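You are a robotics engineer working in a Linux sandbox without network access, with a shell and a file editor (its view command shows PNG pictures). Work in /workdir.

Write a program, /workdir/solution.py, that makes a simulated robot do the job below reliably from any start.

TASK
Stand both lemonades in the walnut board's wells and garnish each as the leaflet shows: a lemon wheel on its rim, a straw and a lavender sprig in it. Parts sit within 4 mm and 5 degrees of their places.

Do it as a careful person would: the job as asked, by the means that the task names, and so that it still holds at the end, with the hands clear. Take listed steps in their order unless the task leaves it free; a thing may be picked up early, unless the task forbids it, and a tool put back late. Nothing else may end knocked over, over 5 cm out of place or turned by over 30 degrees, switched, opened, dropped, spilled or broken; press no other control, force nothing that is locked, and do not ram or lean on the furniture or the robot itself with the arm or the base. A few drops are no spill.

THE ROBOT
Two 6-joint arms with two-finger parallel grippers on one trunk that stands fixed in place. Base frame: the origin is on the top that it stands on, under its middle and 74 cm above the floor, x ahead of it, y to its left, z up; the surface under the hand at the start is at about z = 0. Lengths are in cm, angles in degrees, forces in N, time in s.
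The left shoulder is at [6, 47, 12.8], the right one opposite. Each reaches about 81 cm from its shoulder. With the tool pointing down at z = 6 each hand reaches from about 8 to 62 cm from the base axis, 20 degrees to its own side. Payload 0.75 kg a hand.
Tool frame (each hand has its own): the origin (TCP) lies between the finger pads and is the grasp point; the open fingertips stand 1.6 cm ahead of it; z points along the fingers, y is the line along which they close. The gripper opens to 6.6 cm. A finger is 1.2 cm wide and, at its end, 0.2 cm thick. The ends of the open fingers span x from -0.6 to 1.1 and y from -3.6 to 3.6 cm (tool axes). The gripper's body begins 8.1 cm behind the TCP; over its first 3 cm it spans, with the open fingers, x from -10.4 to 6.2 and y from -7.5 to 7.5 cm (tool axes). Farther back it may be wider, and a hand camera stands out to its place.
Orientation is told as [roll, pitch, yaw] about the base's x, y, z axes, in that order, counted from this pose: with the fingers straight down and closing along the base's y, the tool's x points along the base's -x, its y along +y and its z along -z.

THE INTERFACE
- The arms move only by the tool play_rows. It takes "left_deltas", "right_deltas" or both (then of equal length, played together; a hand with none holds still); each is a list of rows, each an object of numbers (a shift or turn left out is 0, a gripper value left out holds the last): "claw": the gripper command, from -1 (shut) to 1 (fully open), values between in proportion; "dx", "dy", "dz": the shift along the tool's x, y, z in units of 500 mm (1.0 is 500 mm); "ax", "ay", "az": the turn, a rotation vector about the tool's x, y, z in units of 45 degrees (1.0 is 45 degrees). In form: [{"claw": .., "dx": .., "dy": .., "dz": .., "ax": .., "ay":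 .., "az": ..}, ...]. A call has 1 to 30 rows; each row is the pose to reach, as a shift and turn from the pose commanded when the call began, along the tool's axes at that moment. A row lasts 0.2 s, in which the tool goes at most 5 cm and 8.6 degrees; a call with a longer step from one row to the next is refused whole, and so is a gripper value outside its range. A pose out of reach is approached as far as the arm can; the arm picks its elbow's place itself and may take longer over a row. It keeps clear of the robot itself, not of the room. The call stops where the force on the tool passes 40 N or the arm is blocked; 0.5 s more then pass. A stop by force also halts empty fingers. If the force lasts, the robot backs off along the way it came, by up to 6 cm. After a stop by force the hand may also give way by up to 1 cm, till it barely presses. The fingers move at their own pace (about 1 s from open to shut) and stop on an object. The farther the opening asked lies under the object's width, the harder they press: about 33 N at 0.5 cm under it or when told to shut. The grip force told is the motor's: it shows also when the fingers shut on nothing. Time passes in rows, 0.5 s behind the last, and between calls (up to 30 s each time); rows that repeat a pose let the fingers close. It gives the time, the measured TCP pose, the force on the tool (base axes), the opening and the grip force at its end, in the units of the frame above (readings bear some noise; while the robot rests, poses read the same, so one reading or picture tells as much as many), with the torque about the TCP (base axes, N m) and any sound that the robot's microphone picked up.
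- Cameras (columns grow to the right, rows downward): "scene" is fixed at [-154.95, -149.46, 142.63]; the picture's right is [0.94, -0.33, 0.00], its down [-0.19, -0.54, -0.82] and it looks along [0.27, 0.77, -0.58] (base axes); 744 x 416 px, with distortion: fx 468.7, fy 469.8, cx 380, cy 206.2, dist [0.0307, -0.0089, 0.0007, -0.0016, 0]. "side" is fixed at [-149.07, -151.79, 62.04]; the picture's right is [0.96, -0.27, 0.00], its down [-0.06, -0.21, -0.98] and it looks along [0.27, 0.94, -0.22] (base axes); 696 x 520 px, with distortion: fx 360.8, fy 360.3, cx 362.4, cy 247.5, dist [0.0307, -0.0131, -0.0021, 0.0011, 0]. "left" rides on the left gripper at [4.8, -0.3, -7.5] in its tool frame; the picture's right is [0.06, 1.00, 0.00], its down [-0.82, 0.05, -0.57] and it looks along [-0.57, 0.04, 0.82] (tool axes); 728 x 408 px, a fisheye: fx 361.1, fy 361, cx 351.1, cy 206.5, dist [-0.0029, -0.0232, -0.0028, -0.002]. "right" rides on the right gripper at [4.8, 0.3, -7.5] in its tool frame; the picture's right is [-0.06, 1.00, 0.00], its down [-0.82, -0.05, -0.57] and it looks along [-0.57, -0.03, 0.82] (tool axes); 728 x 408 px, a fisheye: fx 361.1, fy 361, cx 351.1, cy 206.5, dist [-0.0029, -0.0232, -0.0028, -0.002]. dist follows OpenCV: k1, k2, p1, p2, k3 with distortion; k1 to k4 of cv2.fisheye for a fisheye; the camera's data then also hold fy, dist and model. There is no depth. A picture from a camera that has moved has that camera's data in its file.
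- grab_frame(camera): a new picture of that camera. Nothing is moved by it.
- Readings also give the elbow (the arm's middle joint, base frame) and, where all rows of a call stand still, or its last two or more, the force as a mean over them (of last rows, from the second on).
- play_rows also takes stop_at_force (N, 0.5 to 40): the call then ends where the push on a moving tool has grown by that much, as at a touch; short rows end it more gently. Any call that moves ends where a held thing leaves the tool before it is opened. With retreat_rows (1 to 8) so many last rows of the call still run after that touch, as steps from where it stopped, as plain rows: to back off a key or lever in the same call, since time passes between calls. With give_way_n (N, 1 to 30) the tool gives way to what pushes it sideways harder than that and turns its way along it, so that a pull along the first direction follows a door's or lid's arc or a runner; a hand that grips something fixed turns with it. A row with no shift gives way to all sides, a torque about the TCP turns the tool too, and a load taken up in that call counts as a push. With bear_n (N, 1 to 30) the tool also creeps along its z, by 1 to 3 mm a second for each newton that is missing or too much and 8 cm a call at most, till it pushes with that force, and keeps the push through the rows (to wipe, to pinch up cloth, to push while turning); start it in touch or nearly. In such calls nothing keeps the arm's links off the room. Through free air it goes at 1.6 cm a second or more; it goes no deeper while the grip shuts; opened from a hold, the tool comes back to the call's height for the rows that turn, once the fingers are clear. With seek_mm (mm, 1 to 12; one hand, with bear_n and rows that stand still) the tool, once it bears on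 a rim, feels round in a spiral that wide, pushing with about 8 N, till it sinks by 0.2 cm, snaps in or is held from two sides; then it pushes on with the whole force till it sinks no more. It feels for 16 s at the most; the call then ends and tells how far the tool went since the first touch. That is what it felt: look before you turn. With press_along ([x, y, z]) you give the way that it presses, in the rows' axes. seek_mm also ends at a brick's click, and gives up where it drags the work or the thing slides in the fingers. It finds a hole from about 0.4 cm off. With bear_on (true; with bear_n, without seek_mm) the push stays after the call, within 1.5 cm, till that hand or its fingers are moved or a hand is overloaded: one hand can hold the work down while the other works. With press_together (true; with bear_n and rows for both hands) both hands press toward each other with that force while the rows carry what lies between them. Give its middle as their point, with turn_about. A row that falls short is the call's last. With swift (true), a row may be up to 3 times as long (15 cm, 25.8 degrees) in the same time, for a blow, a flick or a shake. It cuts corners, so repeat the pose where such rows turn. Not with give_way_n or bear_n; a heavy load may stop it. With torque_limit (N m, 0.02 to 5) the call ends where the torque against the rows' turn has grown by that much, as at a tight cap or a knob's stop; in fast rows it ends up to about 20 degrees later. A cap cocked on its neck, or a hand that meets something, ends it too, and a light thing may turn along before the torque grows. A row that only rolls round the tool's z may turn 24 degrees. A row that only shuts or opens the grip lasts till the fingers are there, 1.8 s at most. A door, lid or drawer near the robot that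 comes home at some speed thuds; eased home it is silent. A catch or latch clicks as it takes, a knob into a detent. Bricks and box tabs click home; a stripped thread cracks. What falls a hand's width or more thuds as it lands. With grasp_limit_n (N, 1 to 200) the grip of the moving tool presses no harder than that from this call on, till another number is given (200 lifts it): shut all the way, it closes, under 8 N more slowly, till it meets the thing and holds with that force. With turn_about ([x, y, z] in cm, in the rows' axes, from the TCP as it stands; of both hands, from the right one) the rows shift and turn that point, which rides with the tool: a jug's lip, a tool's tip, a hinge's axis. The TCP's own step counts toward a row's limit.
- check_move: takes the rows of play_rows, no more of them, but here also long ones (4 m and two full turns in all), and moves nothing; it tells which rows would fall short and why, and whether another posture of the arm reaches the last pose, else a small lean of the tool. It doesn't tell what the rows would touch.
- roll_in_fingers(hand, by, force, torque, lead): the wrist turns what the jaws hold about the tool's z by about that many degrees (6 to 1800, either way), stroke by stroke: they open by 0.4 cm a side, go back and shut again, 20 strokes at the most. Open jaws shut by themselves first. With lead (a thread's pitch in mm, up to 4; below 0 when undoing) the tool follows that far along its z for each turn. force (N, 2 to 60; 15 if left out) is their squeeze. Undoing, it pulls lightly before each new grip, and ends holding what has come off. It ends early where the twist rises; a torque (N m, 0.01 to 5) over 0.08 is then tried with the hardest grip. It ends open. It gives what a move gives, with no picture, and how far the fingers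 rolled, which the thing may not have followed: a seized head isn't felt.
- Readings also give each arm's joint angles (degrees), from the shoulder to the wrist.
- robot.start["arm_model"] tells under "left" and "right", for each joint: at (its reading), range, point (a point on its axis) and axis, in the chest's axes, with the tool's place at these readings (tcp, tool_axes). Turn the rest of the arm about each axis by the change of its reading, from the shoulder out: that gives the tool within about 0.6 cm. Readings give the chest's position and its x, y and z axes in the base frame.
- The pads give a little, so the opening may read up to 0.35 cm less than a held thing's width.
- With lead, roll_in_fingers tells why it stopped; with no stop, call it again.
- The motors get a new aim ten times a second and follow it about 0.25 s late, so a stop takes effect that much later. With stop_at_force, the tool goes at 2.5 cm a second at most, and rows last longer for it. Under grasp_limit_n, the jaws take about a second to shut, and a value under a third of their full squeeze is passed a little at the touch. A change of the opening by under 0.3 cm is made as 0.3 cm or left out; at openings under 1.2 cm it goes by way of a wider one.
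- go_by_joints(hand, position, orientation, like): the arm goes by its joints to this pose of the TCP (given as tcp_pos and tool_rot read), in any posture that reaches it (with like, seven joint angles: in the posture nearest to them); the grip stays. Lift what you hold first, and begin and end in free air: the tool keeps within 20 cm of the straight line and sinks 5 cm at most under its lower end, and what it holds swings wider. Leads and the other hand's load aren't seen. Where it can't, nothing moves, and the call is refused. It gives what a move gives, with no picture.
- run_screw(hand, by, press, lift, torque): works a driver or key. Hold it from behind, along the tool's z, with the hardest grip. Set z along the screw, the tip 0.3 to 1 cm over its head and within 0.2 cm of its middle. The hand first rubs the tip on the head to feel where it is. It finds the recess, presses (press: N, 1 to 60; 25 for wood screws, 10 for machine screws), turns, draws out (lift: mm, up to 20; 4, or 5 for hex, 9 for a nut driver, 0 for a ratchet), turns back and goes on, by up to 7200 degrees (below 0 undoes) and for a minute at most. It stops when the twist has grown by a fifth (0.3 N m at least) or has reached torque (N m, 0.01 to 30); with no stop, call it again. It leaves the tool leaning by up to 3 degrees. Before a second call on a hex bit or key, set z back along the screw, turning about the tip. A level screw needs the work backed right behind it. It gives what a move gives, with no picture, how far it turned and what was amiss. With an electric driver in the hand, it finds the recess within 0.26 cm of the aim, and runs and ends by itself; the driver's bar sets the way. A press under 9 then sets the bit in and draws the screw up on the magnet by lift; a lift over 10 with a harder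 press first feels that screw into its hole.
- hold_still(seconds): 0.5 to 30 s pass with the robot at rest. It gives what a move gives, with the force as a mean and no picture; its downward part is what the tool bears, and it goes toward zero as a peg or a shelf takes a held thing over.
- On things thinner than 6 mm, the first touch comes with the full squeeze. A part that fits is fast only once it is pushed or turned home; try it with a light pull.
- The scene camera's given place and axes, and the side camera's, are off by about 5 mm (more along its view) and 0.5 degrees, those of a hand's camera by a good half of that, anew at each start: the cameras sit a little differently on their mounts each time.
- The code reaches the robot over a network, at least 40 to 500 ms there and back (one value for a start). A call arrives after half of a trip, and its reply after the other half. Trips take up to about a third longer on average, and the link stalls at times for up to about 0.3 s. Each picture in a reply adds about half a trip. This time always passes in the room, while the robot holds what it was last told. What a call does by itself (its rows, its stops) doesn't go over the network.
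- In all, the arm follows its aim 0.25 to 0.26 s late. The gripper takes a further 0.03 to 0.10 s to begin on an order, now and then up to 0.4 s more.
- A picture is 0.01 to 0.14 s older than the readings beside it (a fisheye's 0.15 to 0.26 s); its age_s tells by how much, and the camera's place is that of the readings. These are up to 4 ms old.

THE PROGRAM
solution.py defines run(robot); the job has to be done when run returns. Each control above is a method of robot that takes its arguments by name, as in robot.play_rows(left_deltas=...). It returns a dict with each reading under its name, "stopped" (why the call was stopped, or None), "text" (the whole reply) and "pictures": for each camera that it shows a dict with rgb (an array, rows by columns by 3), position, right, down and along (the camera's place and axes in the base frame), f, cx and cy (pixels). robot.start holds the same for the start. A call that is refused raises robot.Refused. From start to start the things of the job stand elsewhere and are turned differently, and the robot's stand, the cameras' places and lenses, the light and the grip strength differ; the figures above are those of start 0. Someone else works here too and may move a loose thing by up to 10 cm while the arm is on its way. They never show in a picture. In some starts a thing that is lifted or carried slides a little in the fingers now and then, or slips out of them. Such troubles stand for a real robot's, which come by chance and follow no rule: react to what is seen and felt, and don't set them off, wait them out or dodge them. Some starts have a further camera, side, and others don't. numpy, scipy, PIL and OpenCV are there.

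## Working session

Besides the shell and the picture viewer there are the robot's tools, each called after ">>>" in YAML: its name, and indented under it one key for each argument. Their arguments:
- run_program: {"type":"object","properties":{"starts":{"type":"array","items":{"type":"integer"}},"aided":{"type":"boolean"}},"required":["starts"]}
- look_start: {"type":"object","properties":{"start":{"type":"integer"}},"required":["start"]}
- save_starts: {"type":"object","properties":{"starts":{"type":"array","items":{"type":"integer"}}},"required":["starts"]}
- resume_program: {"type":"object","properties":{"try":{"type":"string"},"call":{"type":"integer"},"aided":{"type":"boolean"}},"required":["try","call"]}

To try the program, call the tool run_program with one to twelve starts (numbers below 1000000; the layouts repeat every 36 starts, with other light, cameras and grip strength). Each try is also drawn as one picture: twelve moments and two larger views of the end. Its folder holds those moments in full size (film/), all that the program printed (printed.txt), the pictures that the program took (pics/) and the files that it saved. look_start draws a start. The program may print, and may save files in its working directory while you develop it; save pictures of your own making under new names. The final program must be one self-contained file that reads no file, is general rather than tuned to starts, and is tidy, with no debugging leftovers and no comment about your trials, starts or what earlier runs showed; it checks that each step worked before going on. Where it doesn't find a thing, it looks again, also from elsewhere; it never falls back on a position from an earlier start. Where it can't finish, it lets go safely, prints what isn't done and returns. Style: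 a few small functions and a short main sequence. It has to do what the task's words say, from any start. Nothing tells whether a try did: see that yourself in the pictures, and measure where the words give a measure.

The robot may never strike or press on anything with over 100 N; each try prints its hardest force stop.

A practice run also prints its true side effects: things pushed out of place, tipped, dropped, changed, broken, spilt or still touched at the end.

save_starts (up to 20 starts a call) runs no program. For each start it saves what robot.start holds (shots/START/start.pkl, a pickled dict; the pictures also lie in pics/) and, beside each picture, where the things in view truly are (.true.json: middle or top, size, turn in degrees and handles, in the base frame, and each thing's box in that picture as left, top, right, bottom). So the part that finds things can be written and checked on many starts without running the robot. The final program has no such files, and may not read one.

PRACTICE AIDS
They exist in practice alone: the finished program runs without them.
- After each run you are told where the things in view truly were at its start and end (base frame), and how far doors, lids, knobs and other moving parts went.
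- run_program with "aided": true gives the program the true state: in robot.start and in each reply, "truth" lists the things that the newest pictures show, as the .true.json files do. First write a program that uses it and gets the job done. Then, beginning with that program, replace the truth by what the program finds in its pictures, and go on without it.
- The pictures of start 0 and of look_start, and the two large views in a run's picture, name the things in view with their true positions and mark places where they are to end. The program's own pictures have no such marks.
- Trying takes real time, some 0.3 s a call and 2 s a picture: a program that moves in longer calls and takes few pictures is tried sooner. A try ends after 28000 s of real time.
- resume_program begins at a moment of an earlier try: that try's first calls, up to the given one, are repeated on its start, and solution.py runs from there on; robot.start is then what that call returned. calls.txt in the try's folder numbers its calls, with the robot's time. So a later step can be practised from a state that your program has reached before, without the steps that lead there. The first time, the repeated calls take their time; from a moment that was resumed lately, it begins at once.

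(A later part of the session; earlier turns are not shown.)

```bash
cd /workdir && cat src/f_cell.py && cat src/b_view.py
```

```text
# ---------------------------------------------------------------- the work place

LEFT_WELL, RIGHT_WELL = 0, 1
REGIONS = {"left": ((-14, -12), (46, 48)), "right": ((-14, -48), (48, 12))}  # where each hand's things may stand


def name_of(kind, well):
    return f"the {('left', 'right')[well]} {kind.NAME}"


class Cell:
    """Both arms and all that is known about the things on the table."""

    def __init__(self, robot):
        self.arms = {hand: Arm(robot, hand) for hand in SIDE}
        self.board, self.stock, self.stands = None, [], []
        self.placed, self.verdicts, self.setbacks = {}, {}, Counter()  # by kind and well

    def other(self, arm):
        return next(other for other in self.arms.values() if other is not arm)

    def screens(self, arm, *ignored):
        """What may stand in the line of sight of an arm's camera."""
        other, things = self.other(arm), [self.board, *self.stock, *self.placed.values()]
        balls = [other.balls(other.pose)] + [thing.balls() for thing in things if thing and thing not in ignored]
        return [MAST, *self.stands, *(as_obstacle(*each) for each in balls)]

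    def obstacles(self, arm, *ignored):
        return [ARM_BASES, TABLE, LEAFLET_ZONE, *self.screens(arm, *ignored)]

    def park(self, arm):
        """Take a hand up and to its own side."""
        side = SIDE[arm.hand]
        x, y, yaw, pitch = (27, 25, -40, arm.upright_pitch) if arm.held else (19, 38, -50, 10)
        goals = [np.array([x, y * side, z, yaw * side, pitch, 0.0]) for z in (33, 38)]
        if effort(arm.pose, goals[0]) > 2:
            travel(arm, goals, self.obstacles(arm))

    def rise(self, arm):
        """Take a hand straight up over all things, as far as that goes."""
        goals = [shifted(arm.pose, max(33 - arm.pose[2], 0) * (Z + share * arm.homeward)) for share in (0, 0.3, 0.6)]
        try:
            travel(arm, [goal for goal in goals if joint_room(arm, goal) > 0], self.obstacles(arm))
        except Trouble:
            self.park(arm)

    def sound(self, *kinds):
        """The parts of some kinds that are known to be in place, by kind and well."""
        return {key: self.placed[key] for key in product(kinds, (LEFT_WELL, RIGHT_WELL)) if self.verdicts.get(key)}

    def disturb(self, well, kinds=(Straw, Sprig)):
        """Work at a glass may have upset its garnish."""
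        for kind in kinds:
            self.verdicts.pop((kind, well), None)

    def forget(self, thing):
        self.stock = [other for other in self.stock if other is not thing]
        self.placed = {key: other for key, other in self.placed.items() if other is not thing}

    def note(self, thing):
        """Remember a thing that has left the fingers. Tells if that was at a place of its kind."""
        kind = type(thing)
        for well in (LEFT_WELL, RIGHT_WELL):
            if (kind, well) not in self.placed and (kind is Glass or (Glass, well) in self.placed):
                seat = self.seat(kind, well)
                off = thing.place(0 * Z) - seat.place(0 * Z)
                if np.hypot(*off[:2]) < 2.5:
                    self.placed[kind, well] = thing if off[2] < 0.5 else thing.moved(np.r_[-off[2] * Z, 0, 0, 0])
                    self.disturb(well)
                    return True
        self.stock.append(thing)
        return False

    def offset(self, well, parts):
        """A shift given as (outward, back, up) at a well."""
        return (np.array(parts) * [np.sign(Board.WELLS[well, 0]), -1, 1]) @ self.board.R.T

    def way_out(self, thing, well):
        """Shifts that lift a thing for a well clear of where it is. A stick that leans by the wheel is eased off it."""
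        axis = thing.R[:, 2]
        if (type(thing), well) not in self.placed:
            return [thing.LIFT * axis]
        outward, back = self.offset(well, [X, Y]) @ (thing.p - self.placed[Glass, well].p)
        aside = self.offset(well, (-0.6, 0.5 * np.sign(back), 0)) * (isinstance(thing, Stick) and outward > 1)
        return [aside + 2.5 * axis, aside + thing.STAGES[:, 2].max() * axis]

    def seat(self, kind, well):
        """A thing of a kind in its place."""
        middle = self.board.place(Board.WELLS[well]) if kind is Glass else self.placed[Glass, well].place(0 * Z)
        foot, R = np.r_[middle[:2], Board.FLOOR] + self.offset(well, kind.SEAT), self.board.R
        if kind is Sprig:
            straw = self.placed[Straw, well] if self.verdicts.get((Straw, well)) else self.seat(Straw, well)
            top, back = straw.place(Straw.LENGTH * Z), self.offset(well, Y)
            foot = foot - max(Sprig.SPAN - (top - foot) @ back, 0) * back
            reach = top - foot
            R = swing(Z, unit(reach - Sprig.TOUCH * unit(reach * [1, 1, 0]))) @ about(Z, bearing(reach) + 90)
        return kind(foot + kind.GRIP * R[:, 2], R)


def first_sighting(cell, arm):
    """Look for the board from one high place after another."""
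    side = SIDE[arm.hand]
    for pose in ([19, 26, 31, -88, -5, 0], [24, 22, 30, -80, -8, 0], [15, 24, 31, -95, -5, 0], [16, 34, 34, -85, 0, 0]):
        travel(arm, [np.array(pose, float) * [1, side, 1, side, 1, 1]], cell.obstacles(arm) + [UNSURVEYED])
        view = arm.look()
        sighting = sight_board(view, spot_board(view))
        if sighting:
            return view, sighting
    raise Trouble("the board is not to be seen")


def calibrate_arm(cell, arm, sightings, count=9):
    """Photograph the board from postures that differ as much as can be, and fit the arm's errors to that."""
    view, sighting = first_sighting(cell, arm)
    views = []
    for _ in range(2 * count):
        views.append(view)
        if sighting:
            sightings.append((arm, view.q, sighting[1]))
            fit_mount(arm, views)
            cell.board = calibrate(list(cell.arms.values()), sightings, cell.board or sighting[0])
        if sum(owner is arm for owner, _, _ in sightings) >= count:
            return views
        obstacles = cell.obstacles(arm) + [UNSURVEYED]
        poses, _, seen = vantages(arm, cell.board.place(Board.MARKS), (36, 52), obstacles, cell.screens(arm))
        novelty = np.linalg.norm((arm.joints(poses)[:, None] - [v.q for v in views]) * [2, 1.5, 1, 1, 1, 0.4], axis=-1)
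        travel_to_best(arm, poses, novelty.min(1) - 0.3 * effort(arm.pose, poses) + 100 * seen.sum(1), obstacles)
        view = arm.look()
        sighting = sight_board(view, [cell.board] + spot_board(view, 1))
    raise Trouble("the board was seen too seldom to calibrate the arm")


def get_ready(cell):
    """Calibrate both arms and find the things."""
    for arm in cell.arms.values():
        cell.park(arm)
    sightings, taken = [], []
    for arm in cell.arms.values():
        taken += [(arm, view) for view in calibrate_arm(cell, arm, sightings)]
        cell.park(arm)
    views = [arm.view_of(view.picture, view.q, view.gap) for arm, view in taken]
    for arm in cell.arms.values():
        survey(cell, arm, views)
        cell.park(arm)


def look_round(cell, arm, views):
    """Take a picture, from above all things, of that part of the arm's side which the views show least."""
    cells = grid(*REGIONS[arm.hand], 5)[1:-1, 1:-1].reshape(-1, 2)
    points = np.c_[cells, RANDOM.uniform(5, 20, len(cells))]
    count = sum(view.shows(view.pixels(points)) * (np.linalg.norm(points - view.p, axis=1) < 50) for view in views)
    obstacles = cell.obstacles(arm) + [UNSURVEYED]
    poses, eyes, seen = vantages(arm, points, (25, 45), obstacles, [], 8000)
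    fresh = np.min([np.linalg.norm(eyes - view.p, axis=1) for view in views] + [np.full(len(eyes), 15)], 0)
    travel_to_best(arm, poses, (seen / (1 + count) ** 2).sum(1) * fresh / (60 + effort(arm.pose, poses)), obstacles)
    return arm.look()


def find_stock(cell, kind, views):
    """The things of a kind that wait to be placed, as far as the views show them; and whether these are all."""
    known = [thing for thing in cell.placed.values() if type(thing) is kind]
    found = []
    for fit in spot(kind, views, *REGIONS[kind.HAND]):
        thing = fit.things[0]
        if quality(fit) > 0.3 and all(np.linalg.norm((thing.p - other.p)[:2]) > 3 for other in known + found):
            found.append(thing)
    return found[:2 - len(known)], len(known + found) >= 2


def survey(cell, arm, views=()):
    """Find the things on an arm's side, with as many new pictures as it takes."""
    views, kinds = list(views), [kind for kind in KINDS if kind.HAND == arm.hand]
    for count in range(1, 11):
        views.append(look_round(cell, arm, views))
        if count >= 3:
            found, complete = zip(*(find_stock(cell, kind, views) for kind in kinds))
            if all(complete):
                break
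    cell.stock = [thing for thing in cell.stock if thing.HAND != arm.hand] + sum(found, [])
    cell.stands += [thing.stand()[None] for thing in sum(found, [])]


def find_board(cell, arm):
    """Seek the board anew; what is in place on it goes along with it."""
    obstacles, old = cell.obstacles(arm) + [UNSURVEYED], cell.board
    poses, eyes, seen = vantages(arm, old.place(1.5 * Board.MARKS), (36, 52), obstacles, cell.screens(arm))
    travel_to_best(arm, poses, 30 * seen.sum(1) - angle_between(eyes - old.p, Z), obstacles)
    view = arm.look()
    fits = [measure([view], [guess], [STRAY, spread((2, 2, 0), (0, 0, 5))], (2, 1.2, 0.6, 0.3, 0.2))
            for guess in [old] + spot_board(view) if np.linalg.norm(guess.p - old.p) < 13]
    fit = max(fits, key=lambda fit: fit.hits.sum())
    new = Board(fit.things[0].p, about(Z, wrap(bearing(fit.things[0].R[:, 0]), bearing(old.R[:, 0]), 180)))
    moved = np.abs(new.place(Board.WELLS) - old.place(Board.WELLS)).max()
    if fit.hits.sum() > 60 and quality(fit) > 0.35 and moved > 0.7:
        cell.board = new
        cell.placed = {key: thing.seen_from(old.p, old.R).carried(new.p, new.R) for key, thing in cell.placed.items()}


def search(cell, kind):
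    """Look again for the board, and for the things on the side of some kind if none is in that hand."""
    arm = cell.arms[kind.HAND]
    seeker = cell.other(arm) if arm.held else arm
    cell.rise(seeker)
    find_board(cell, seeker)
    if not arm.held:
        survey(cell, arm)


# ---------------------------------------------------------------- pictures

# A finger in tool axes, y counted from its pad: the edges that the hand's camera sees, and its hull.
FINGER_EDGES = np.array([[1.71, 2.17, -2.78], [0.86, 0.03, 1.70], [-0.13, -0.01, 1.58], [-2.42, 0.64, -4.70]])
FINGER_HULL = np.vstack([FINGER_EDGES, [[2.3, 2.7, -5.0], [2.15, 2.65, -3.5], [2.15, 0.6, -3.5], [1.8, 3.2, -6.5],
                                        [-2.9, 0.7, -6.2], [-2.0, 3.4, -7.0], [1.5, 0.6, -7.0]]])
# Hues as ranges of log(red / green) and of log(green / blue) in white light.
HUES = {"walnut": (0.12, 0.55, 0.05, 0.5), "lemon": (-0.1, 0.25, 0.55, 3.0), "copper": (0.32, 0.9, 0.3, 1.3),
        "drink": (0.18, 1.0, -1.0, -0.15), "bloom": (-0.05, 0.32, -1.0, -0.15), "leaf": (-0.6, -0.03, 0.08, 0.9)}


def finger_points(points, gap):
    """Points of both fingers at an opening."""
    return ((points + Y * gap / 2) * np.array([[[1, 1, 1]], [[1, -1, 1]]])).reshape(-1, 3)


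def sample(image, pixels):
    return map_coordinates(image, [pixels[..., 1], pixels[..., 0]], order=1, mode="nearest")


class View(Camera):
    """A hand camera's picture with its colour maps and the part of it that the fingers leave free."""
    lag = np.zeros(6)  # how far the thing to be measured was off its present pose when the picture was taken

    def __init__(self, picture, tool, mount, gap):
        super().__init__(picture, *mount)
        hidden = np.zeros(self.size[::-1], np.uint8)
        for hull in finger_points(FINGER_HULL, gap).reshape(2, -1, 3):
            pixels = self.pixels(np.linspace(hull[:, None], hull[None], 5).reshape(-1, 3))
            cv2.fillConvexPoly(hidden, cv2.convexHull(pixels.astype(np.int32)), 1)
        self.free = 1 - cv2.dilate(hidden, np.ones((7, 7)))
        self.tool, self.gap, self.p, self.R = tool, gap, tool[0] + tool[1] @ mount[0], tool[1] @ mount[1]
        rgb = picture["rgb"].astype(np.float32) + 6
        grey = (rgb.min(2) > 80) & (rgb.max(2) < np.minimum(255, 1.35 * rgb.min(2)))
        if grey.sum() > 500:
            rgb /= np.median(rgb[grey] / rgb[grey].mean(1, keepdims=True), 0)
        red, green, blue = np.log(cv2.GaussianBlur(rgb, (0, 0), 0.7)).transpose(2, 0, 1)
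        self.maps = {"light": np.log(rgb.mean(2)), "blue": rgb[..., 2] / 255, "red": red - green, "yellow": green - blue}

    def at(self, name, pixels):
        if name in self.maps:
            return sample(self.maps[name], pixels)
        red, yellow = self.at("red", pixels), self.at("yellow", pixels)
        if name == "warm":
            return red + yellow
        limits = HUES[name]
        inside = np.min([red - limits[0], limits[1] - red, yellow - limits[2], limits[3] - yellow], 0)
        return np.clip(0.5 + inside / 0.1, 0, 1)

    def shows(self, pixels):
        return self.holds(pixels) & (sample(self.free, pixels) > 0)

    def moved(self, change):
        """This view with the camera shifted and turned about the TCP."""
        other, D, (p, R) = copy(self), turn(change[3:]), self.tool
        other.tool, other.p, other.R = (p + change[:3], D @ R), p + change[:3] + D @ (self.p - p), D @ self.R
        return other


def probe(view, thing, curve, steps):
    """Look across one curve of a thing's outline.

    Gives, for its points in view: where they are, how their pixels move across the curve with them,
    the curve's normals in the picture, and how much each step along these looks like the edge.
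    """
    points, along, outward, response = curve
    points = thing.place(points)
    shown = view.shows(view.pixels(points))
    points, along, outward = points[shown], along[shown] @ thing.R.T, outward[shown] @ thing.R.T
    pixels = view.pixels(points)
    slopes = (view.pixels(points[:, None] + 0.01 * np.eye(3)) - pixels[:, None]) / 0.01
    normals = unit(np.einsum("ni,nij->nj", along, slopes))[:, ::-1] * [1, -1]
    normals *= np.sign(np.einsum("ni,nij,nj->n", outward, slopes, normals))[:, None]
    slopes = dot(slopes, normals[:, None])

    def spots(offset):
        return pixels[:, None] + (steps + offset)[..., None] * normals[:, None]

    strength = response(lambda name, d=0: view.at(name, spots(d)), np.linalg.norm(slopes, axis=1, keepdims=True))
    return points, slopes, normals, np.maximum(strength, 0) * view.shows(spots(0))


def find_edges(view, thing, reach):
    """Seek a thing's outline in a picture, within reach of where it ought to be.

    Gives the outline's points in view, their slopes, how many pixels outward their edges lie
    (nan where there is none), and the number of each point's curve.
    """
    steps = np.linspace(-1, 1, 49) * max(2.5, reach * view.focal[0] / np.linalg.norm(thing.p - view.p))
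    parts = [probe(view, thing, curve, steps) for curve in thing.outline(thing.local(view.p))]
    points, slopes, normals, strength = map(np.concatenate, zip(*parts))
    strength = gaussian_filter1d(strength, max(0.5, 0.4 / (steps[1] - steps[0])), axis=1)
    crests = np.sqrt(np.minimum(strength, 4)) * (strength > 1) * (strength == maximum_filter1d(strength, 3, axis=1))
    crests[:, [0, -1]] = 0
    shifts = (np.linspace(0, 1, 9)[:, None, None] * ring(32)[:, :2]).reshape(-1, 2)
    index = np.rint((normals @ shifts.T + 1) * 24).astype(int)
    votes = np.take_along_axis(gaussian_filter1d(crests, 2.5, axis=1), index, 1).sum(0) * (1 - 0.3 * dot(shifts, shifts))
    crests *= np.exp(-((np.arange(49) - index[:, [np.argmax(votes)]]) / 14) ** 2)
    gaps = np.where(crests.max(1) > 0.05, steps[np.argmax(crests, 1)], np.nan)
    return points, slopes, gaps, np.repeat(range(len(parts)), [len(part[0]) for part in parts])


def spread(shift, angle):
    """How far something may be off its pose: along x, y and z, then about them."""
    return np.r_[np.broadcast_to(shift, 3), np.broadcast_to(angle, 3)] + 1e-4


FIXED, STRAY = spread(0, 0), spread(0.15, 0.25)  # a view to go by, and one from another posture


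def measure(views, things, spreads, reaches=(0.8, 0.4, 0.15, 0.08)):
    """Shift and turn views and things, within their spreads, till the outlines lie on the pictures' edges.

    The result has the moved views and things, their covariance, and for each view and thing how many
    points of the outline are in view (shown) and how many lie on an edge (hits).
    """
    n, spreads = len(views), np.concatenate(spreads)
    x = np.zeros(len(spreads))
    for reach in reaches:
        moved = [item.moved(change) for item, change in zip([*views, *things], x.reshape(-1, 6))]
        rows, notes = [], []
        for i, j in product(range(n), range(n, len(moved))):
            points, slopes, gaps, curves = find_edges(moved[i], moved[j].moved(moved[i].lag * (j == n)), reach)
            row = np.zeros((len(points), len(moved), 6))
            for k, centre, sign in ((i, moved[i].tool[0], -1), (j, moved[j].p, 1)):
                row[:, k] = sign * np.c_[slopes, np.radians(np.cross(points - centre, slopes))]
            pair, scale = i * len(things) + j - n, np.linalg.norm(slopes, axis=1)
            rows.append(row.reshape(len(points), len(x)))
            notes.append(np.c_[gaps, np.hypot(0.4, moved[j].FUZZ * scale), 0.2 * reach * scale, 10 * pair + curves])
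        gaps, error, slack, curves = np.vstack(notes).T
        found, pairs = ~np.isnan(gaps), (curves // 10).astype(int)
        step, covariance, misses = solve(np.vstack(rows)[found], gaps[found], error[found], slack[found],
                                         curves[found], x, spreads)
        x = x + step
    moved = [item.moved(change) for item, change in zip([*views, *things], x.reshape(-1, 6))]
    shown, hits = (np.bincount(chosen, minlength=n * len(things)).reshape(n, -1)
                   for chosen in (pairs, pairs[found][np.abs(misses) < 2 * error[found]]))
    return SimpleNamespace(views=moved[:n], things=moved[n:], covariance=covariance, shown=shown, hits=hits)


def quality(fit, thing=0, views=slice(None)):
    """About the share of a thing's outline that a measurement found in some of its views."""
    return fit.hits[views, thing].sum() / (fit.shown[views, thing].sum() + 30)


def solve(slopes, gaps, error, slack, curves, x, spreads):
    """One robust step of measure. Blur and glare may make each curve as a whole seem a little wider or thinner."""
    member = curves[:, None] == np.unique(curves)
    A, prior = np.c_[slopes, member], np.r_[spreads, np.full(member.shape[1], 0.5)] ** -2
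    x, misses = np.pad(x, (0, member.shape[1])), np.zeros(len(gaps))
    trust = 1 / (error ** 2 * np.maximum(1, member @ member.sum(0) / 20))
    for _ in range(6):
        weight = trust / (1 + (misses / np.maximum(error, slack)) ** 2) ** 1.5
        covariance = np.linalg.inv(A.T * weight @ A + np.diag(prior))
        step = covariance @ (A.T @ (weight * gaps) - prior * x)
        misses = gaps - A @ step
    return step[:len(spreads)], covariance[:len(spreads), :len(spreads)], misses


def grid(low, high, step):
    return np.stack(np.meshgrid(*(np.arange(a, b, step) for a, b in zip(low, high)), indexing="ij"), -1)


def peaks(score, cells, count, apart):
    """The best cells of a score, no two of them close together."""
    score, cells, best = score.ravel().copy(), cells.reshape(score.size, -1), []
    while len(best) < count and score.max() > 0:
        best.append(cells[np.argmax(score)])
        score[np.linalg.norm(cells[:, :2] - best[-1][:2], axis=1) < apart] = 0
    return best
```

```bash
cd /workdir && cat dev/r93.txt && cat dev/signed.py && python3 dev/signed.py < dev/r93.txt; ls dev | tr '\n' ' '; ls runs | tail -30 | tr '\n' ' '
```

```text
37: 15.5 -6.9 -90 | 15.6 -0.9, 15.6 1.8 -90, 16.2 -1.3, 15.0 -1.7 13.5 | 15.7 -13.1, 15.7 -15.8 90, 16.4 -12.4, 15.1 -12.5 13.5
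41: 19.0 -1.5 -74 | 17.2 4.4, 16.4 6.9 107, 17.9 3.9, 16.6 3.6 13.5 | 20.7 -7.3, 21.5 -9.9 -73, 21.5 -6.6, 20.2 -7.0 13.5
43: 16.0 1.9 -77 | 14.6 7.7, 13.9 10.4 102, 15.3 7.1, 14.0 7.1 13.5 | 17.5 -4.1, 18.1 -6.8 104, 18.1 -3.6, 16.7 -3.8 13.5
44: 23.8 0.3 -67 | 21.6 6.0, 20.7 8.5 111, 22.4 5.6, 21.1 5.4 13.5 | 26.2 -5.1, 27.2 -7.7 -68, 26.6 -4.2, 25.4 -4.8 13.5
51: 16.4 -4.0 -78 | 15.1 1.8, 14.6 4.5 102, 16.0 1.3, 14.7 1.2 13.5 | 17.9 -9.9, 18.7 -12.5 -83, 18.3 -9.3, 17.1 -9.7 13.5
55: 15.2 1.0 -78 | 14.0 6.7, 13.3 9.3 102, 14.7 6.4, 13.6 6.1 13.5 | 16.4 -5.1, 16.9 -7.7 102, 17.0 -4.2, 15.9 -4.6 13.5
56: 14.0 -3.2 -86 | 13.6 2.6, 13.4 5.3 -85, 14.1 2.2, 12.9 2.0 13.5 | 14.5 -9.3, 14.6 -12.0 -87, 15.3 -8.4, 14.0 -8.7 13.5
62: 24.1 -0.6 -60 | 20.9 4.4, 19.5 6.8 -60, 21.8 4.5, 20.7 3.8 13.5 | 27.0 -5.9, 28.5 -8.1 121, 27.4 -5.1, 26.2 -5.6 13.5
66: 21.5 -1.9 -77 | 20.2 3.8, 19.5 6.4 -75, 21.3 3.4, 20.0 3.1 13.5 | 22.9 -7.9, 23.6 -10.5 -77, 23.5 -7.0, 22.2 -7.4 13.5
67: 21.2 -9.4 -101 | 22.4 -3.5, 23.0 -0.9 -100, 22.8 -4.1, 21.5 -4.1 13.5 | 20.0 -15.3, 19.5 -18.0 -100, 20.9 -14.8, 19.4 -14.6 13.5
68: 16.8 0.1 -108 | 18.8 5.7, 19.7 8.3 -108, 19.1 5.0, 17.6 5.6 13.5 | 14.8 -5.6, 13.9 -8.2 72, 15.7 -5.3, 14.5 -5.0 13.5
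70: 21.8 0.8 -92 | 21.9 6.8, 22.0 9.5 -92, 22.6 6.2, 21.2 6.4 13.5 | 21.6 -5.2, 21.5 -7.9 89, 22.4 -4.6, 21.2 -4.8 13.5
import sys, numpy as np
np.set_printoptions(precision=2,suppress=True,linewidth=200,floatmode='fixed',sign='+')
A=[[],[]]
for line in sys.stdin:
    if not line.strip(): continue
    name, rest = line.split(':'); b, *wells = [np.array(p.replace(',', ' ').split(), float) for p in rest.split('|')]
    a = np.radians(b[2]); ax = np.array([np.cos(a), np.sin(a)]);out=[]
    for i,w in enumerate(wells):
        g = w[:2]; o = ax * np.sign((g - b[:2]) @ ax); back = np.array([-ax[1], ax[0]]); back *= np.sign(back[0]); c = b[:2] + 6 * o
        M=np.array([o,back]);e=np.r_[M@(g-c),M@(w[2:4]-g)-[2.8,0],M@(w[5:7]-g)-[-.6,.7],M@(w[7:9]-g)-[-.6,-.7]];A[i].append(e);out.append(e)
    print(name,*out)
for a in A: print('mean',np.mean(a,0),'sd',np.std(a,0))
37 [+0.00 +0.10 -0.10 +0.00 +0.20 -0.10 -0.20 +0.10] [+0.20 +0.20 -0.10 -0.00 -0.10 -0.00 +0.00 +0.10]
41 [+0.17 -0.10 -0.18 -0.08 -0.07 -0.16 -0.00 -0.10] [+0.04 +0.04 -0.08 +0.05 +0.15 +0.26 +0.17 +0.30]
43 [-0.03 -0.06 -0.01 -0.07 -0.14 -0.15 +0.15 -0.02] [+0.18 +0.11 -0.03 -0.02 +0.25 -0.00 +0.13 -0.01]
44 [+0.11 +0.20 -0.15 +0.15 -0.08 -0.12 +0.24 +0.01] [-0.09 +0.10 -0.02 -0.10 -0.07 +0.02 +0.01 +0.08]
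51 [-0.06 -0.07 -0.06 +0.07 -0.08 +0.08 +0.10 +0.18] [+0.08 +0.24 -0.09 +0.24 +0.10 -0.18 +0.24 -0.04]
55 [-0.18 +0.01 -0.11 -0.14 +0.16 -0.08 +0.10 +0.18] [+0.22 -0.09 -0.15 -0.05 -0.16 +0.07 +0.01 +0.31]
56 [-0.19 +0.01 -0.09 -0.01 +0.17 -0.23 +0.05 -0.04] [+0.12 +0.07 -0.10 -0.09 -0.24 +0.16 -0.03 +0.24]
62 [-0.07 -0.27 -0.02 -0.01 +0.24 +0.13 +0.18 +0.23] [+0.04 -0.14 -0.14 +0.20 +0.11 +0.05 -0.06 +0.16]
66 [-0.15 +0.02 -0.11 -0.10 -0.04 +0.28 -0.04 +0.35] [+0.16 +0.01 -0.11 +0.10 -0.14 +0.09 -0.04 +0.13]
67 [+0.02 +0.05 -0.13 +0.09 +0.09 -0.19 -0.16 -0.07] [+0.02 -0.05 -0.05 +0.02 -0.06 +0.09 +0.03 -0.02]
68 [-0.06 +0.17 -0.05 +0.05 +0.03 -0.20 +0.13 -0.41] [+0.04 -0.14 -0.05 -0.05 +0.04 +0.06 +0.12 +0.23]
70 [-0.00 -0.11 -0.10 +0.01 +0.02 +0.02 +0.18 +0.01] [+0.00 +0.01 -0.10 -0.01 -0.03 +0.08 +0.21 +0.29]
mean [-0.04 -0.00 -0.09 -0.00 +0.04 -0.06 +0.06 +0.04] sd [+0.10 +0.12 +0.05 +0.08 +0.12 +0.15 +0.13 +0.19]
mean [+0.08 +0.03 -0.09 +0.02 -0.01 +0.06 +0.07 +0.15] sd [+0.09 +0.12 +0.04 +0.10 +0.14 +0.10 +0.10 +0.12]
b5.sh ba_fit.py ba_lens.py ba_match.py bench.py bench2.py bench3.py bench4.py bench5.py bn.sh cache.py data.py devkit.py ex_body.py ex_fric.py grips.py heads.py judge.py lab1.py lab10.py lab11.py lab2.py lab3.py lab4.py lab5.py lab6.py lab7.py lab8.py lab9.py lib.py mk.sh mklab.py mkrel.py offline.py r93.txt rec.py sheet.py signed.py smoke.py story.py strip.py sub.py t_alpha.py t_alpha2.py t_alpha3.py t_body.py t_body2.py t_body3.py t_body4.py t_body5.py t_cmp.py t_dirs.py t_falls.py t_grasp.py t_head.py t_insp.py t_lean.py t_play.py t_rel.py t_rel2.py t_side.py t_side2.py t_station.py t_survey.py tol.py tools_layout.py zoomw.py 085_start61 085_start63 085_start64 085_start65 085_start69 085_start71 087_start48 088_start48 089_start48 090_start48 091_start65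 093_start37 093_start41 093_start43 093_start44 093_start51 093_start55 093_start56 093_start62 093_start66 093_start67 093_start68 093_start70 094_start55 095_start55 096_start55 097_start55 098_start55 099_start55 100_start55 
```

```bash
cd /workdir && cat src/d_arm.py && for d in runs/093_*; do echo "== $d"; cat $d/printed.txt | head -20; done
```

```text
# ---------------------------------------------------------------- arms

# The hand as balls [x, y, z, radius] in tool axes; the fingers' y is counted from the pad.
FINGER_BALLS = np.array([[0.3, 0.1, 1.1, 0.55], [0.3, 0.4, 0.1, 0.75], [0.2, 0.9, -1.2, 1.0], [0.8, 1.4, -2.7, 1.2],
                         [-0.9, 1.4, -2.7, 1.2], [1.0, 1.6, -4.6, 1.4], [-1.5, 1.6, -4.6, 1.4], [0.6, 2.0, -6.8, 1.8],
                         [-1.5, 2.0, -6.8, 1.8]])
BODY_BALLS = np.array([[-0.4, y, -10.6, 3.0] for y in (-5.2, -1.8, 1.8, 5.2)] + [
    [5.0, 0, -8.3, 1.6], [-8.0, 0, -10.6, 3.0], [-4.5, 0, -11.5, 2.6], [0, 0, -14.5, 4.0], [0, 0, -20, 3.6]])
# Prior spreads of an arm's calibration: six joint offsets, a shift, and a turn of the camera.
CALIBRATION_SPREAD = np.array([1.5, 1.2, 1.2, 3.5, 1.8, 3.5, 0.35, 0.35, 0.25, 0.2, 0.2, 0.2])


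class Arm:
    """One arm: where it truly is, what its camera sees, and how to move it against its joints' friction."""

    def __init__(self, robot, hand):
        self.robot, self.hand = robot, hand
        self.calibration, self.slack = np.zeros(12), np.zeros(6)
        self.held = None  # in tool axes
        self.origin = None  # the poses after and before lifting it
        self.read(robot.start)
        p, R = forward(hand, self.q)[:2]
        self.picture = robot.start["pictures"][hand]
        axes = Rotation.from_matrix(np.array([self.picture[name] for name in ("right", "down", "along")], float).T)
        self.given_mount = self.mount = R.T @ (self.picture["position"] - p), R.T @ axes.as_matrix()

    def call(self, control, **arguments):
        try:
            return getattr(self.robot, control)(**arguments)
        except self.robot.Refused as refusal:
            raise Trouble(f"the {self.hand} arm refuses: {refusal}") from refusal

    def read(self, reply):
        R = Rotation.from_euler("xyz", reply[self.hand + "_tool_rot"], degrees=True).as_matrix() @ DOWN
        self.q = inverse(self.hand, np.array(reply[self.hand + "_tcp_pos"], float), R)
        self.gap, self.squeeze, self.reply = reply[self.hand + "_finger_gap"], reply[self.hand + "_gripper_force"], reply

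    def true_tool(self, q, calibration=None):
        calibration = self.calibration if calibration is None else calibration
        p, R = forward(self.hand, q + calibration[:6])[:2]
        return p + calibration[6:9], R

    def true_mount(self, calibration=None):
        D = turn((self.calibration if calibration is None else calibration)[9:])
        return 1.6 * Z + D @ (self.mount[0] - 1.6 * Z), D @ self.mount[1]

    @property
    def tool(self):
        return self.true_tool(self.q)

    @property
    def pose(self):
        return pose_of(self.hand, *self.tool)

    @property
    def homeward(self):
        return unit((shoulder(self.hand) - self.tool[0]) * [1, 1, 0])

    @property
    def upright_pitch(self):
        """The pitch at which the held thing is upright."""
        return np.degrees(np.arctan2(-self.held.R[0, 2], -self.held.R[2, 2]))

    def joints(self, poses):
        """The readings at which the tool truly has these poses."""
        return inverse(self.hand, poses[..., :3] - self.calibration[6:9], axes_of(poses)) - self.calibration[:6]

    def view_of(self, picture, q, gap):
        view = View(picture, self.true_tool(q), self.true_mount(), gap)
        view.q = q
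        return view

    def look(self):
        self.read(self.call("hold_still", seconds=0.5))
        self.check_hold()
        return self.view_of(self.call("grab_frame", camera=self.hand)["pictures"][self.hand], self.q, self.gap)

    def check_hold(self):
        if self.held and (self.gap < 0.15 or self.squeeze < 0.8):
            thing, self.held = self.held.carried(*self.tool), None
            raise Slipped(self, thing)

    def balls(self, poses, opened=0):
        """Centres and radii of balls that fill the arm, the hand and its load (or the hand opened so wide) at some poses."""
        load, sizes = self.held.balls() if self.held and not opened else (np.zeros((0, 3)), [])
        local = np.vstack([finger_points(FINGER_BALLS[:, :3], opened or self.gap), BODY_BALLS[:, :3], load])
        hand = poses[..., None, :3] + local @ np.swapaxes(axes_of(poses), -1, -2)
        elbow, wrist = forward(self.hand, self.joints(poses))[2:]
        links = [shoulder(self.hand) + t * (elbow - shoulder(self.hand)) for t in (0.8, 1)]
        links += [elbow + t * (wrist - elbow) for t in (0.2, 0.4, 0.6, 0.8)]
        radii = np.r_[np.tile(FINGER_BALLS[:, 3], 2), BODY_BALLS[:, 3], sizes, [3.2] * 6]
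        return np.concatenate([hand, np.stack(links, -2)], -2), radii

    def rows(self, poses):
        """The rows through some poses. Each joint is led by its sag and its friction's dead band, and eased at the end."""
        slack, last, aims = self.slack, self.q, [self.q + FRICTION * self.slack]
        for q in self.joints(poses):
            slack, last = np.clip(slack + (q - last) / 0.05, -1, 1), q
            aims.append(q + FRICTION * slack)
        aims = np.array(aims + [aims[-1], last])
        elbow, wrist = forward(self.hand, aims)[2:]
        aims[:, 1] -= 0.02 * np.linalg.norm((wrist - shoulder(self.hand))[:, :2], axis=1)
        aims[:, 2] -= 0.017 * np.linalg.norm((wrist - elbow)[:, :2], axis=1)
        p, R = forward(self.hand, aims)[:2]
        rows = np.c_[(p[1:] - p[0]) @ R[0] / 50, turned_by(R[0].T @ R[1:]) / 45]
        return {self.hand + "_deltas": [dict(zip(("dx", "dy", "dz", "ax", "ay", "az"), row)) for row in rows.tolist()]}

    def can_follow(self, corners):
        """Whether the robot keeps clear of itself on a way."""
        poses = polyline([self.pose, *corners], 1, 2)
        poses = poses[np.unique(np.linspace(1, len(poses) - 1, 28).astype(int))]
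        return "meet the robot" not in self.call("check_move", **self.rows(poses))["text"]

    def play(self, poses):
        self.read(self.call("play_rows", **self.rows(poses)))
        self.slack = np.clip(0.4 * (self.joints(poses[-1]) - self.q) / FRICTION, -1, 1)
        self.check_hold()
        if self.reply["stopped"]:
            raise Trouble(f"the {self.hand} arm was stopped: {self.reply['stopped']}")
        if np.linalg.norm(self.tool[0] - poses[-1, :3]) > (0.5 if "out of reach" in self.reply["text"] else 1.8):
            raise Trouble(f"the {self.hand} arm falls short of its aim")

    def move(self, *corners, step=2.5):
        """Go straight from corner to corner."""
        poses = polyline([self.pose, *corners], step, 2 * step)[1:]
        for part in np.array_split(poses, int(np.ceil(len(poses) / 27))):
            self.play(part)

    def settle(self, goal, within=0.1, tries=6, step=1.0):
        """Move to a pose and correct till the readings agree with it."""
        for _ in range(tries):
            self.move(goal, step=step)
            p, R = self.tool
            miss = turned_by(R @ axes_of(goal).T)
            if np.all(np.abs(p - goal[:3]) < within) and np.hypot(*miss[:2]) < 0.5 and abs(miss[2]) < 0.8:
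                return

    def grip(self, *gaps, force=None):
        """Bring the fingers to one opening after another."""
        limit = {"grasp_limit_n": force} if force else {}
        rows = [{"claw": float(np.clip(2 * gap / OPEN - 1, -1, 1))} for gap in gaps for _ in range(4)]
        self.read(self.call("play_rows", **{self.hand + "_deltas": rows}, **limit))


def polyline(corners, step, turn_step):
    """Poses along straight lines between corners, evenly spaced."""
    poses = [corners[0]]
    for a, b in zip(corners, corners[1:]):
        n = max(np.linalg.norm((b - a)[:3]) / step, turning(a, b) / turn_step, 1)
        poses += list(np.linspace(a, b, int(np.ceil(n)) + 1)[1:])
    return np.array(poses)


def turning(a, b):
    """An upper bound on the angle through which the tool turns from pose a to pose b."""
    yaw, pitch, tilt = np.moveaxis(np.abs(b - a)[..., 3:], -1, 0)
    lean = np.sin(np.radians(np.maximum(np.abs(a[..., 4]), np.abs(b[..., 4]))))
    return np.sqrt(yaw ** 2 + pitch ** 2 + tilt ** 2 + 2 * yaw * tilt * lean)


def fit_mount(arm, views):
    """Find where the camera sits on the hand, from the open fingers' edges in the mean of some pictures."""
    picture = dict(views[0].picture, rgb=np.mean([view.picture["rgb"] for view in views], 0))
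    view = View(picture, (np.zeros(3), np.eye(3)), arm.given_mount, OPEN)
    view.free[:] = 1
    fit = measure([view], [Fingers(np.zeros(3), np.eye(3))], [spread(0.25, 0.3), FIXED], (0.6, 0.3, 0.15, 0.07, 0.04))
    if fit.hits.sum() > 0.6 * fit.shown.sum():
        arm.mount = fit.views[0].p, fit.views[0].R


def sight_board(view, guesses):
    """Measure a view's camera against the board; None if the board is near none of the guesses.

    Gives the guess, and a function that tells how badly a camera pose and a board go with the picture.
    """
    fits = [measure([view], [guess], [spread(2, 3), FIXED], (2, 1.2, 0.6, 0.3, 0.2)) for guess in guesses]
    fit = max(fits, key=lambda fit: fit.hits.sum() ** 2 / (fit.shown.sum() + 1), default=None)
    if not fit or fit.hits.sum() < max(70, 0.6 * fit.shown.sum()):
        return None
    seen, guess = fit.views[0], fit.things[0]
    eye, axes, lever = seen.p, seen.R, seen.tool[0] - seen.p
    whiten = np.linalg.inv(np.linalg.cholesky(fit.covariance[:6, :6] + np.diag(spread(0.1, 0.2) ** 2)))

    def misfit(p, R, board):
        D = guess.R @ board.R.T @ R @ axes.T
        return whiten @ np.r_[guess.place(board.local(p)) - eye + D @ lever - lever, turned_by(D)]

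    return guess, misfit


def calibrate(arms, sightings, board):
    """Fit both arms' calibrations and the board's pose to all sightings (arm, readings, misfit) of the board."""
    def board_at(x):
        return board.moved(np.r_[x[:2], 0, 0, 0, x[2]])

    def misfits(x):
        rows = [x[3:] / np.tile(CALIBRATION_SPREAD, len(arms))]
        for arm, q, misfit in sightings:
            calibration = x[3:].reshape(-1, 12)[arms.index(arm)]
            (p, R), (eye, axes) = arm.true_tool(q, calibration), arm.true_mount(calibration)
            row = misfit(p + R @ eye, R @ axes, board_at(x))
            rows.append(row / (1 + row @ row / 40) ** 0.25)
        return np.concatenate(rows)

    x = least_squares(misfits, np.concatenate([np.zeros(3)] + [arm.calibration for arm in arms]), max_nfev=12).x
    for arm, calibration in zip(arms, x[3:].reshape(-1, 12)):
        arm.calibration = calibration
    return board_at(x)
== runs/093_start37
the straw is not where it was
the left lavender sprig is not in its place
== runs/093_start41
== runs/093_start43
the right straw is not in its place
the right lavender sprig is not in its place
== runs/093_start44
== runs/093_start51
the right lavender sprig is not in its place
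== runs/093_start55
the left lavender sprig is not in its place
the right lavender sprig is not in its place
== runs/093_start56
the left lavender sprig is not in its place
the left lavender sprig is not in its place
== runs/093_start62
the lavender sprig is not where it was
the fingers have missed the lavender sprig
== runs/093_start66
the right straw is not in its place
== runs/093_start67
the right arm falls short of its aim
the left lavender sprig is not in its place
== runs/093_start68
the right lavender sprig is not in its place
the right straw is not in its place
== runs/093_start70
the right lavender sprig is not in its place
the right straw is not in its place
```

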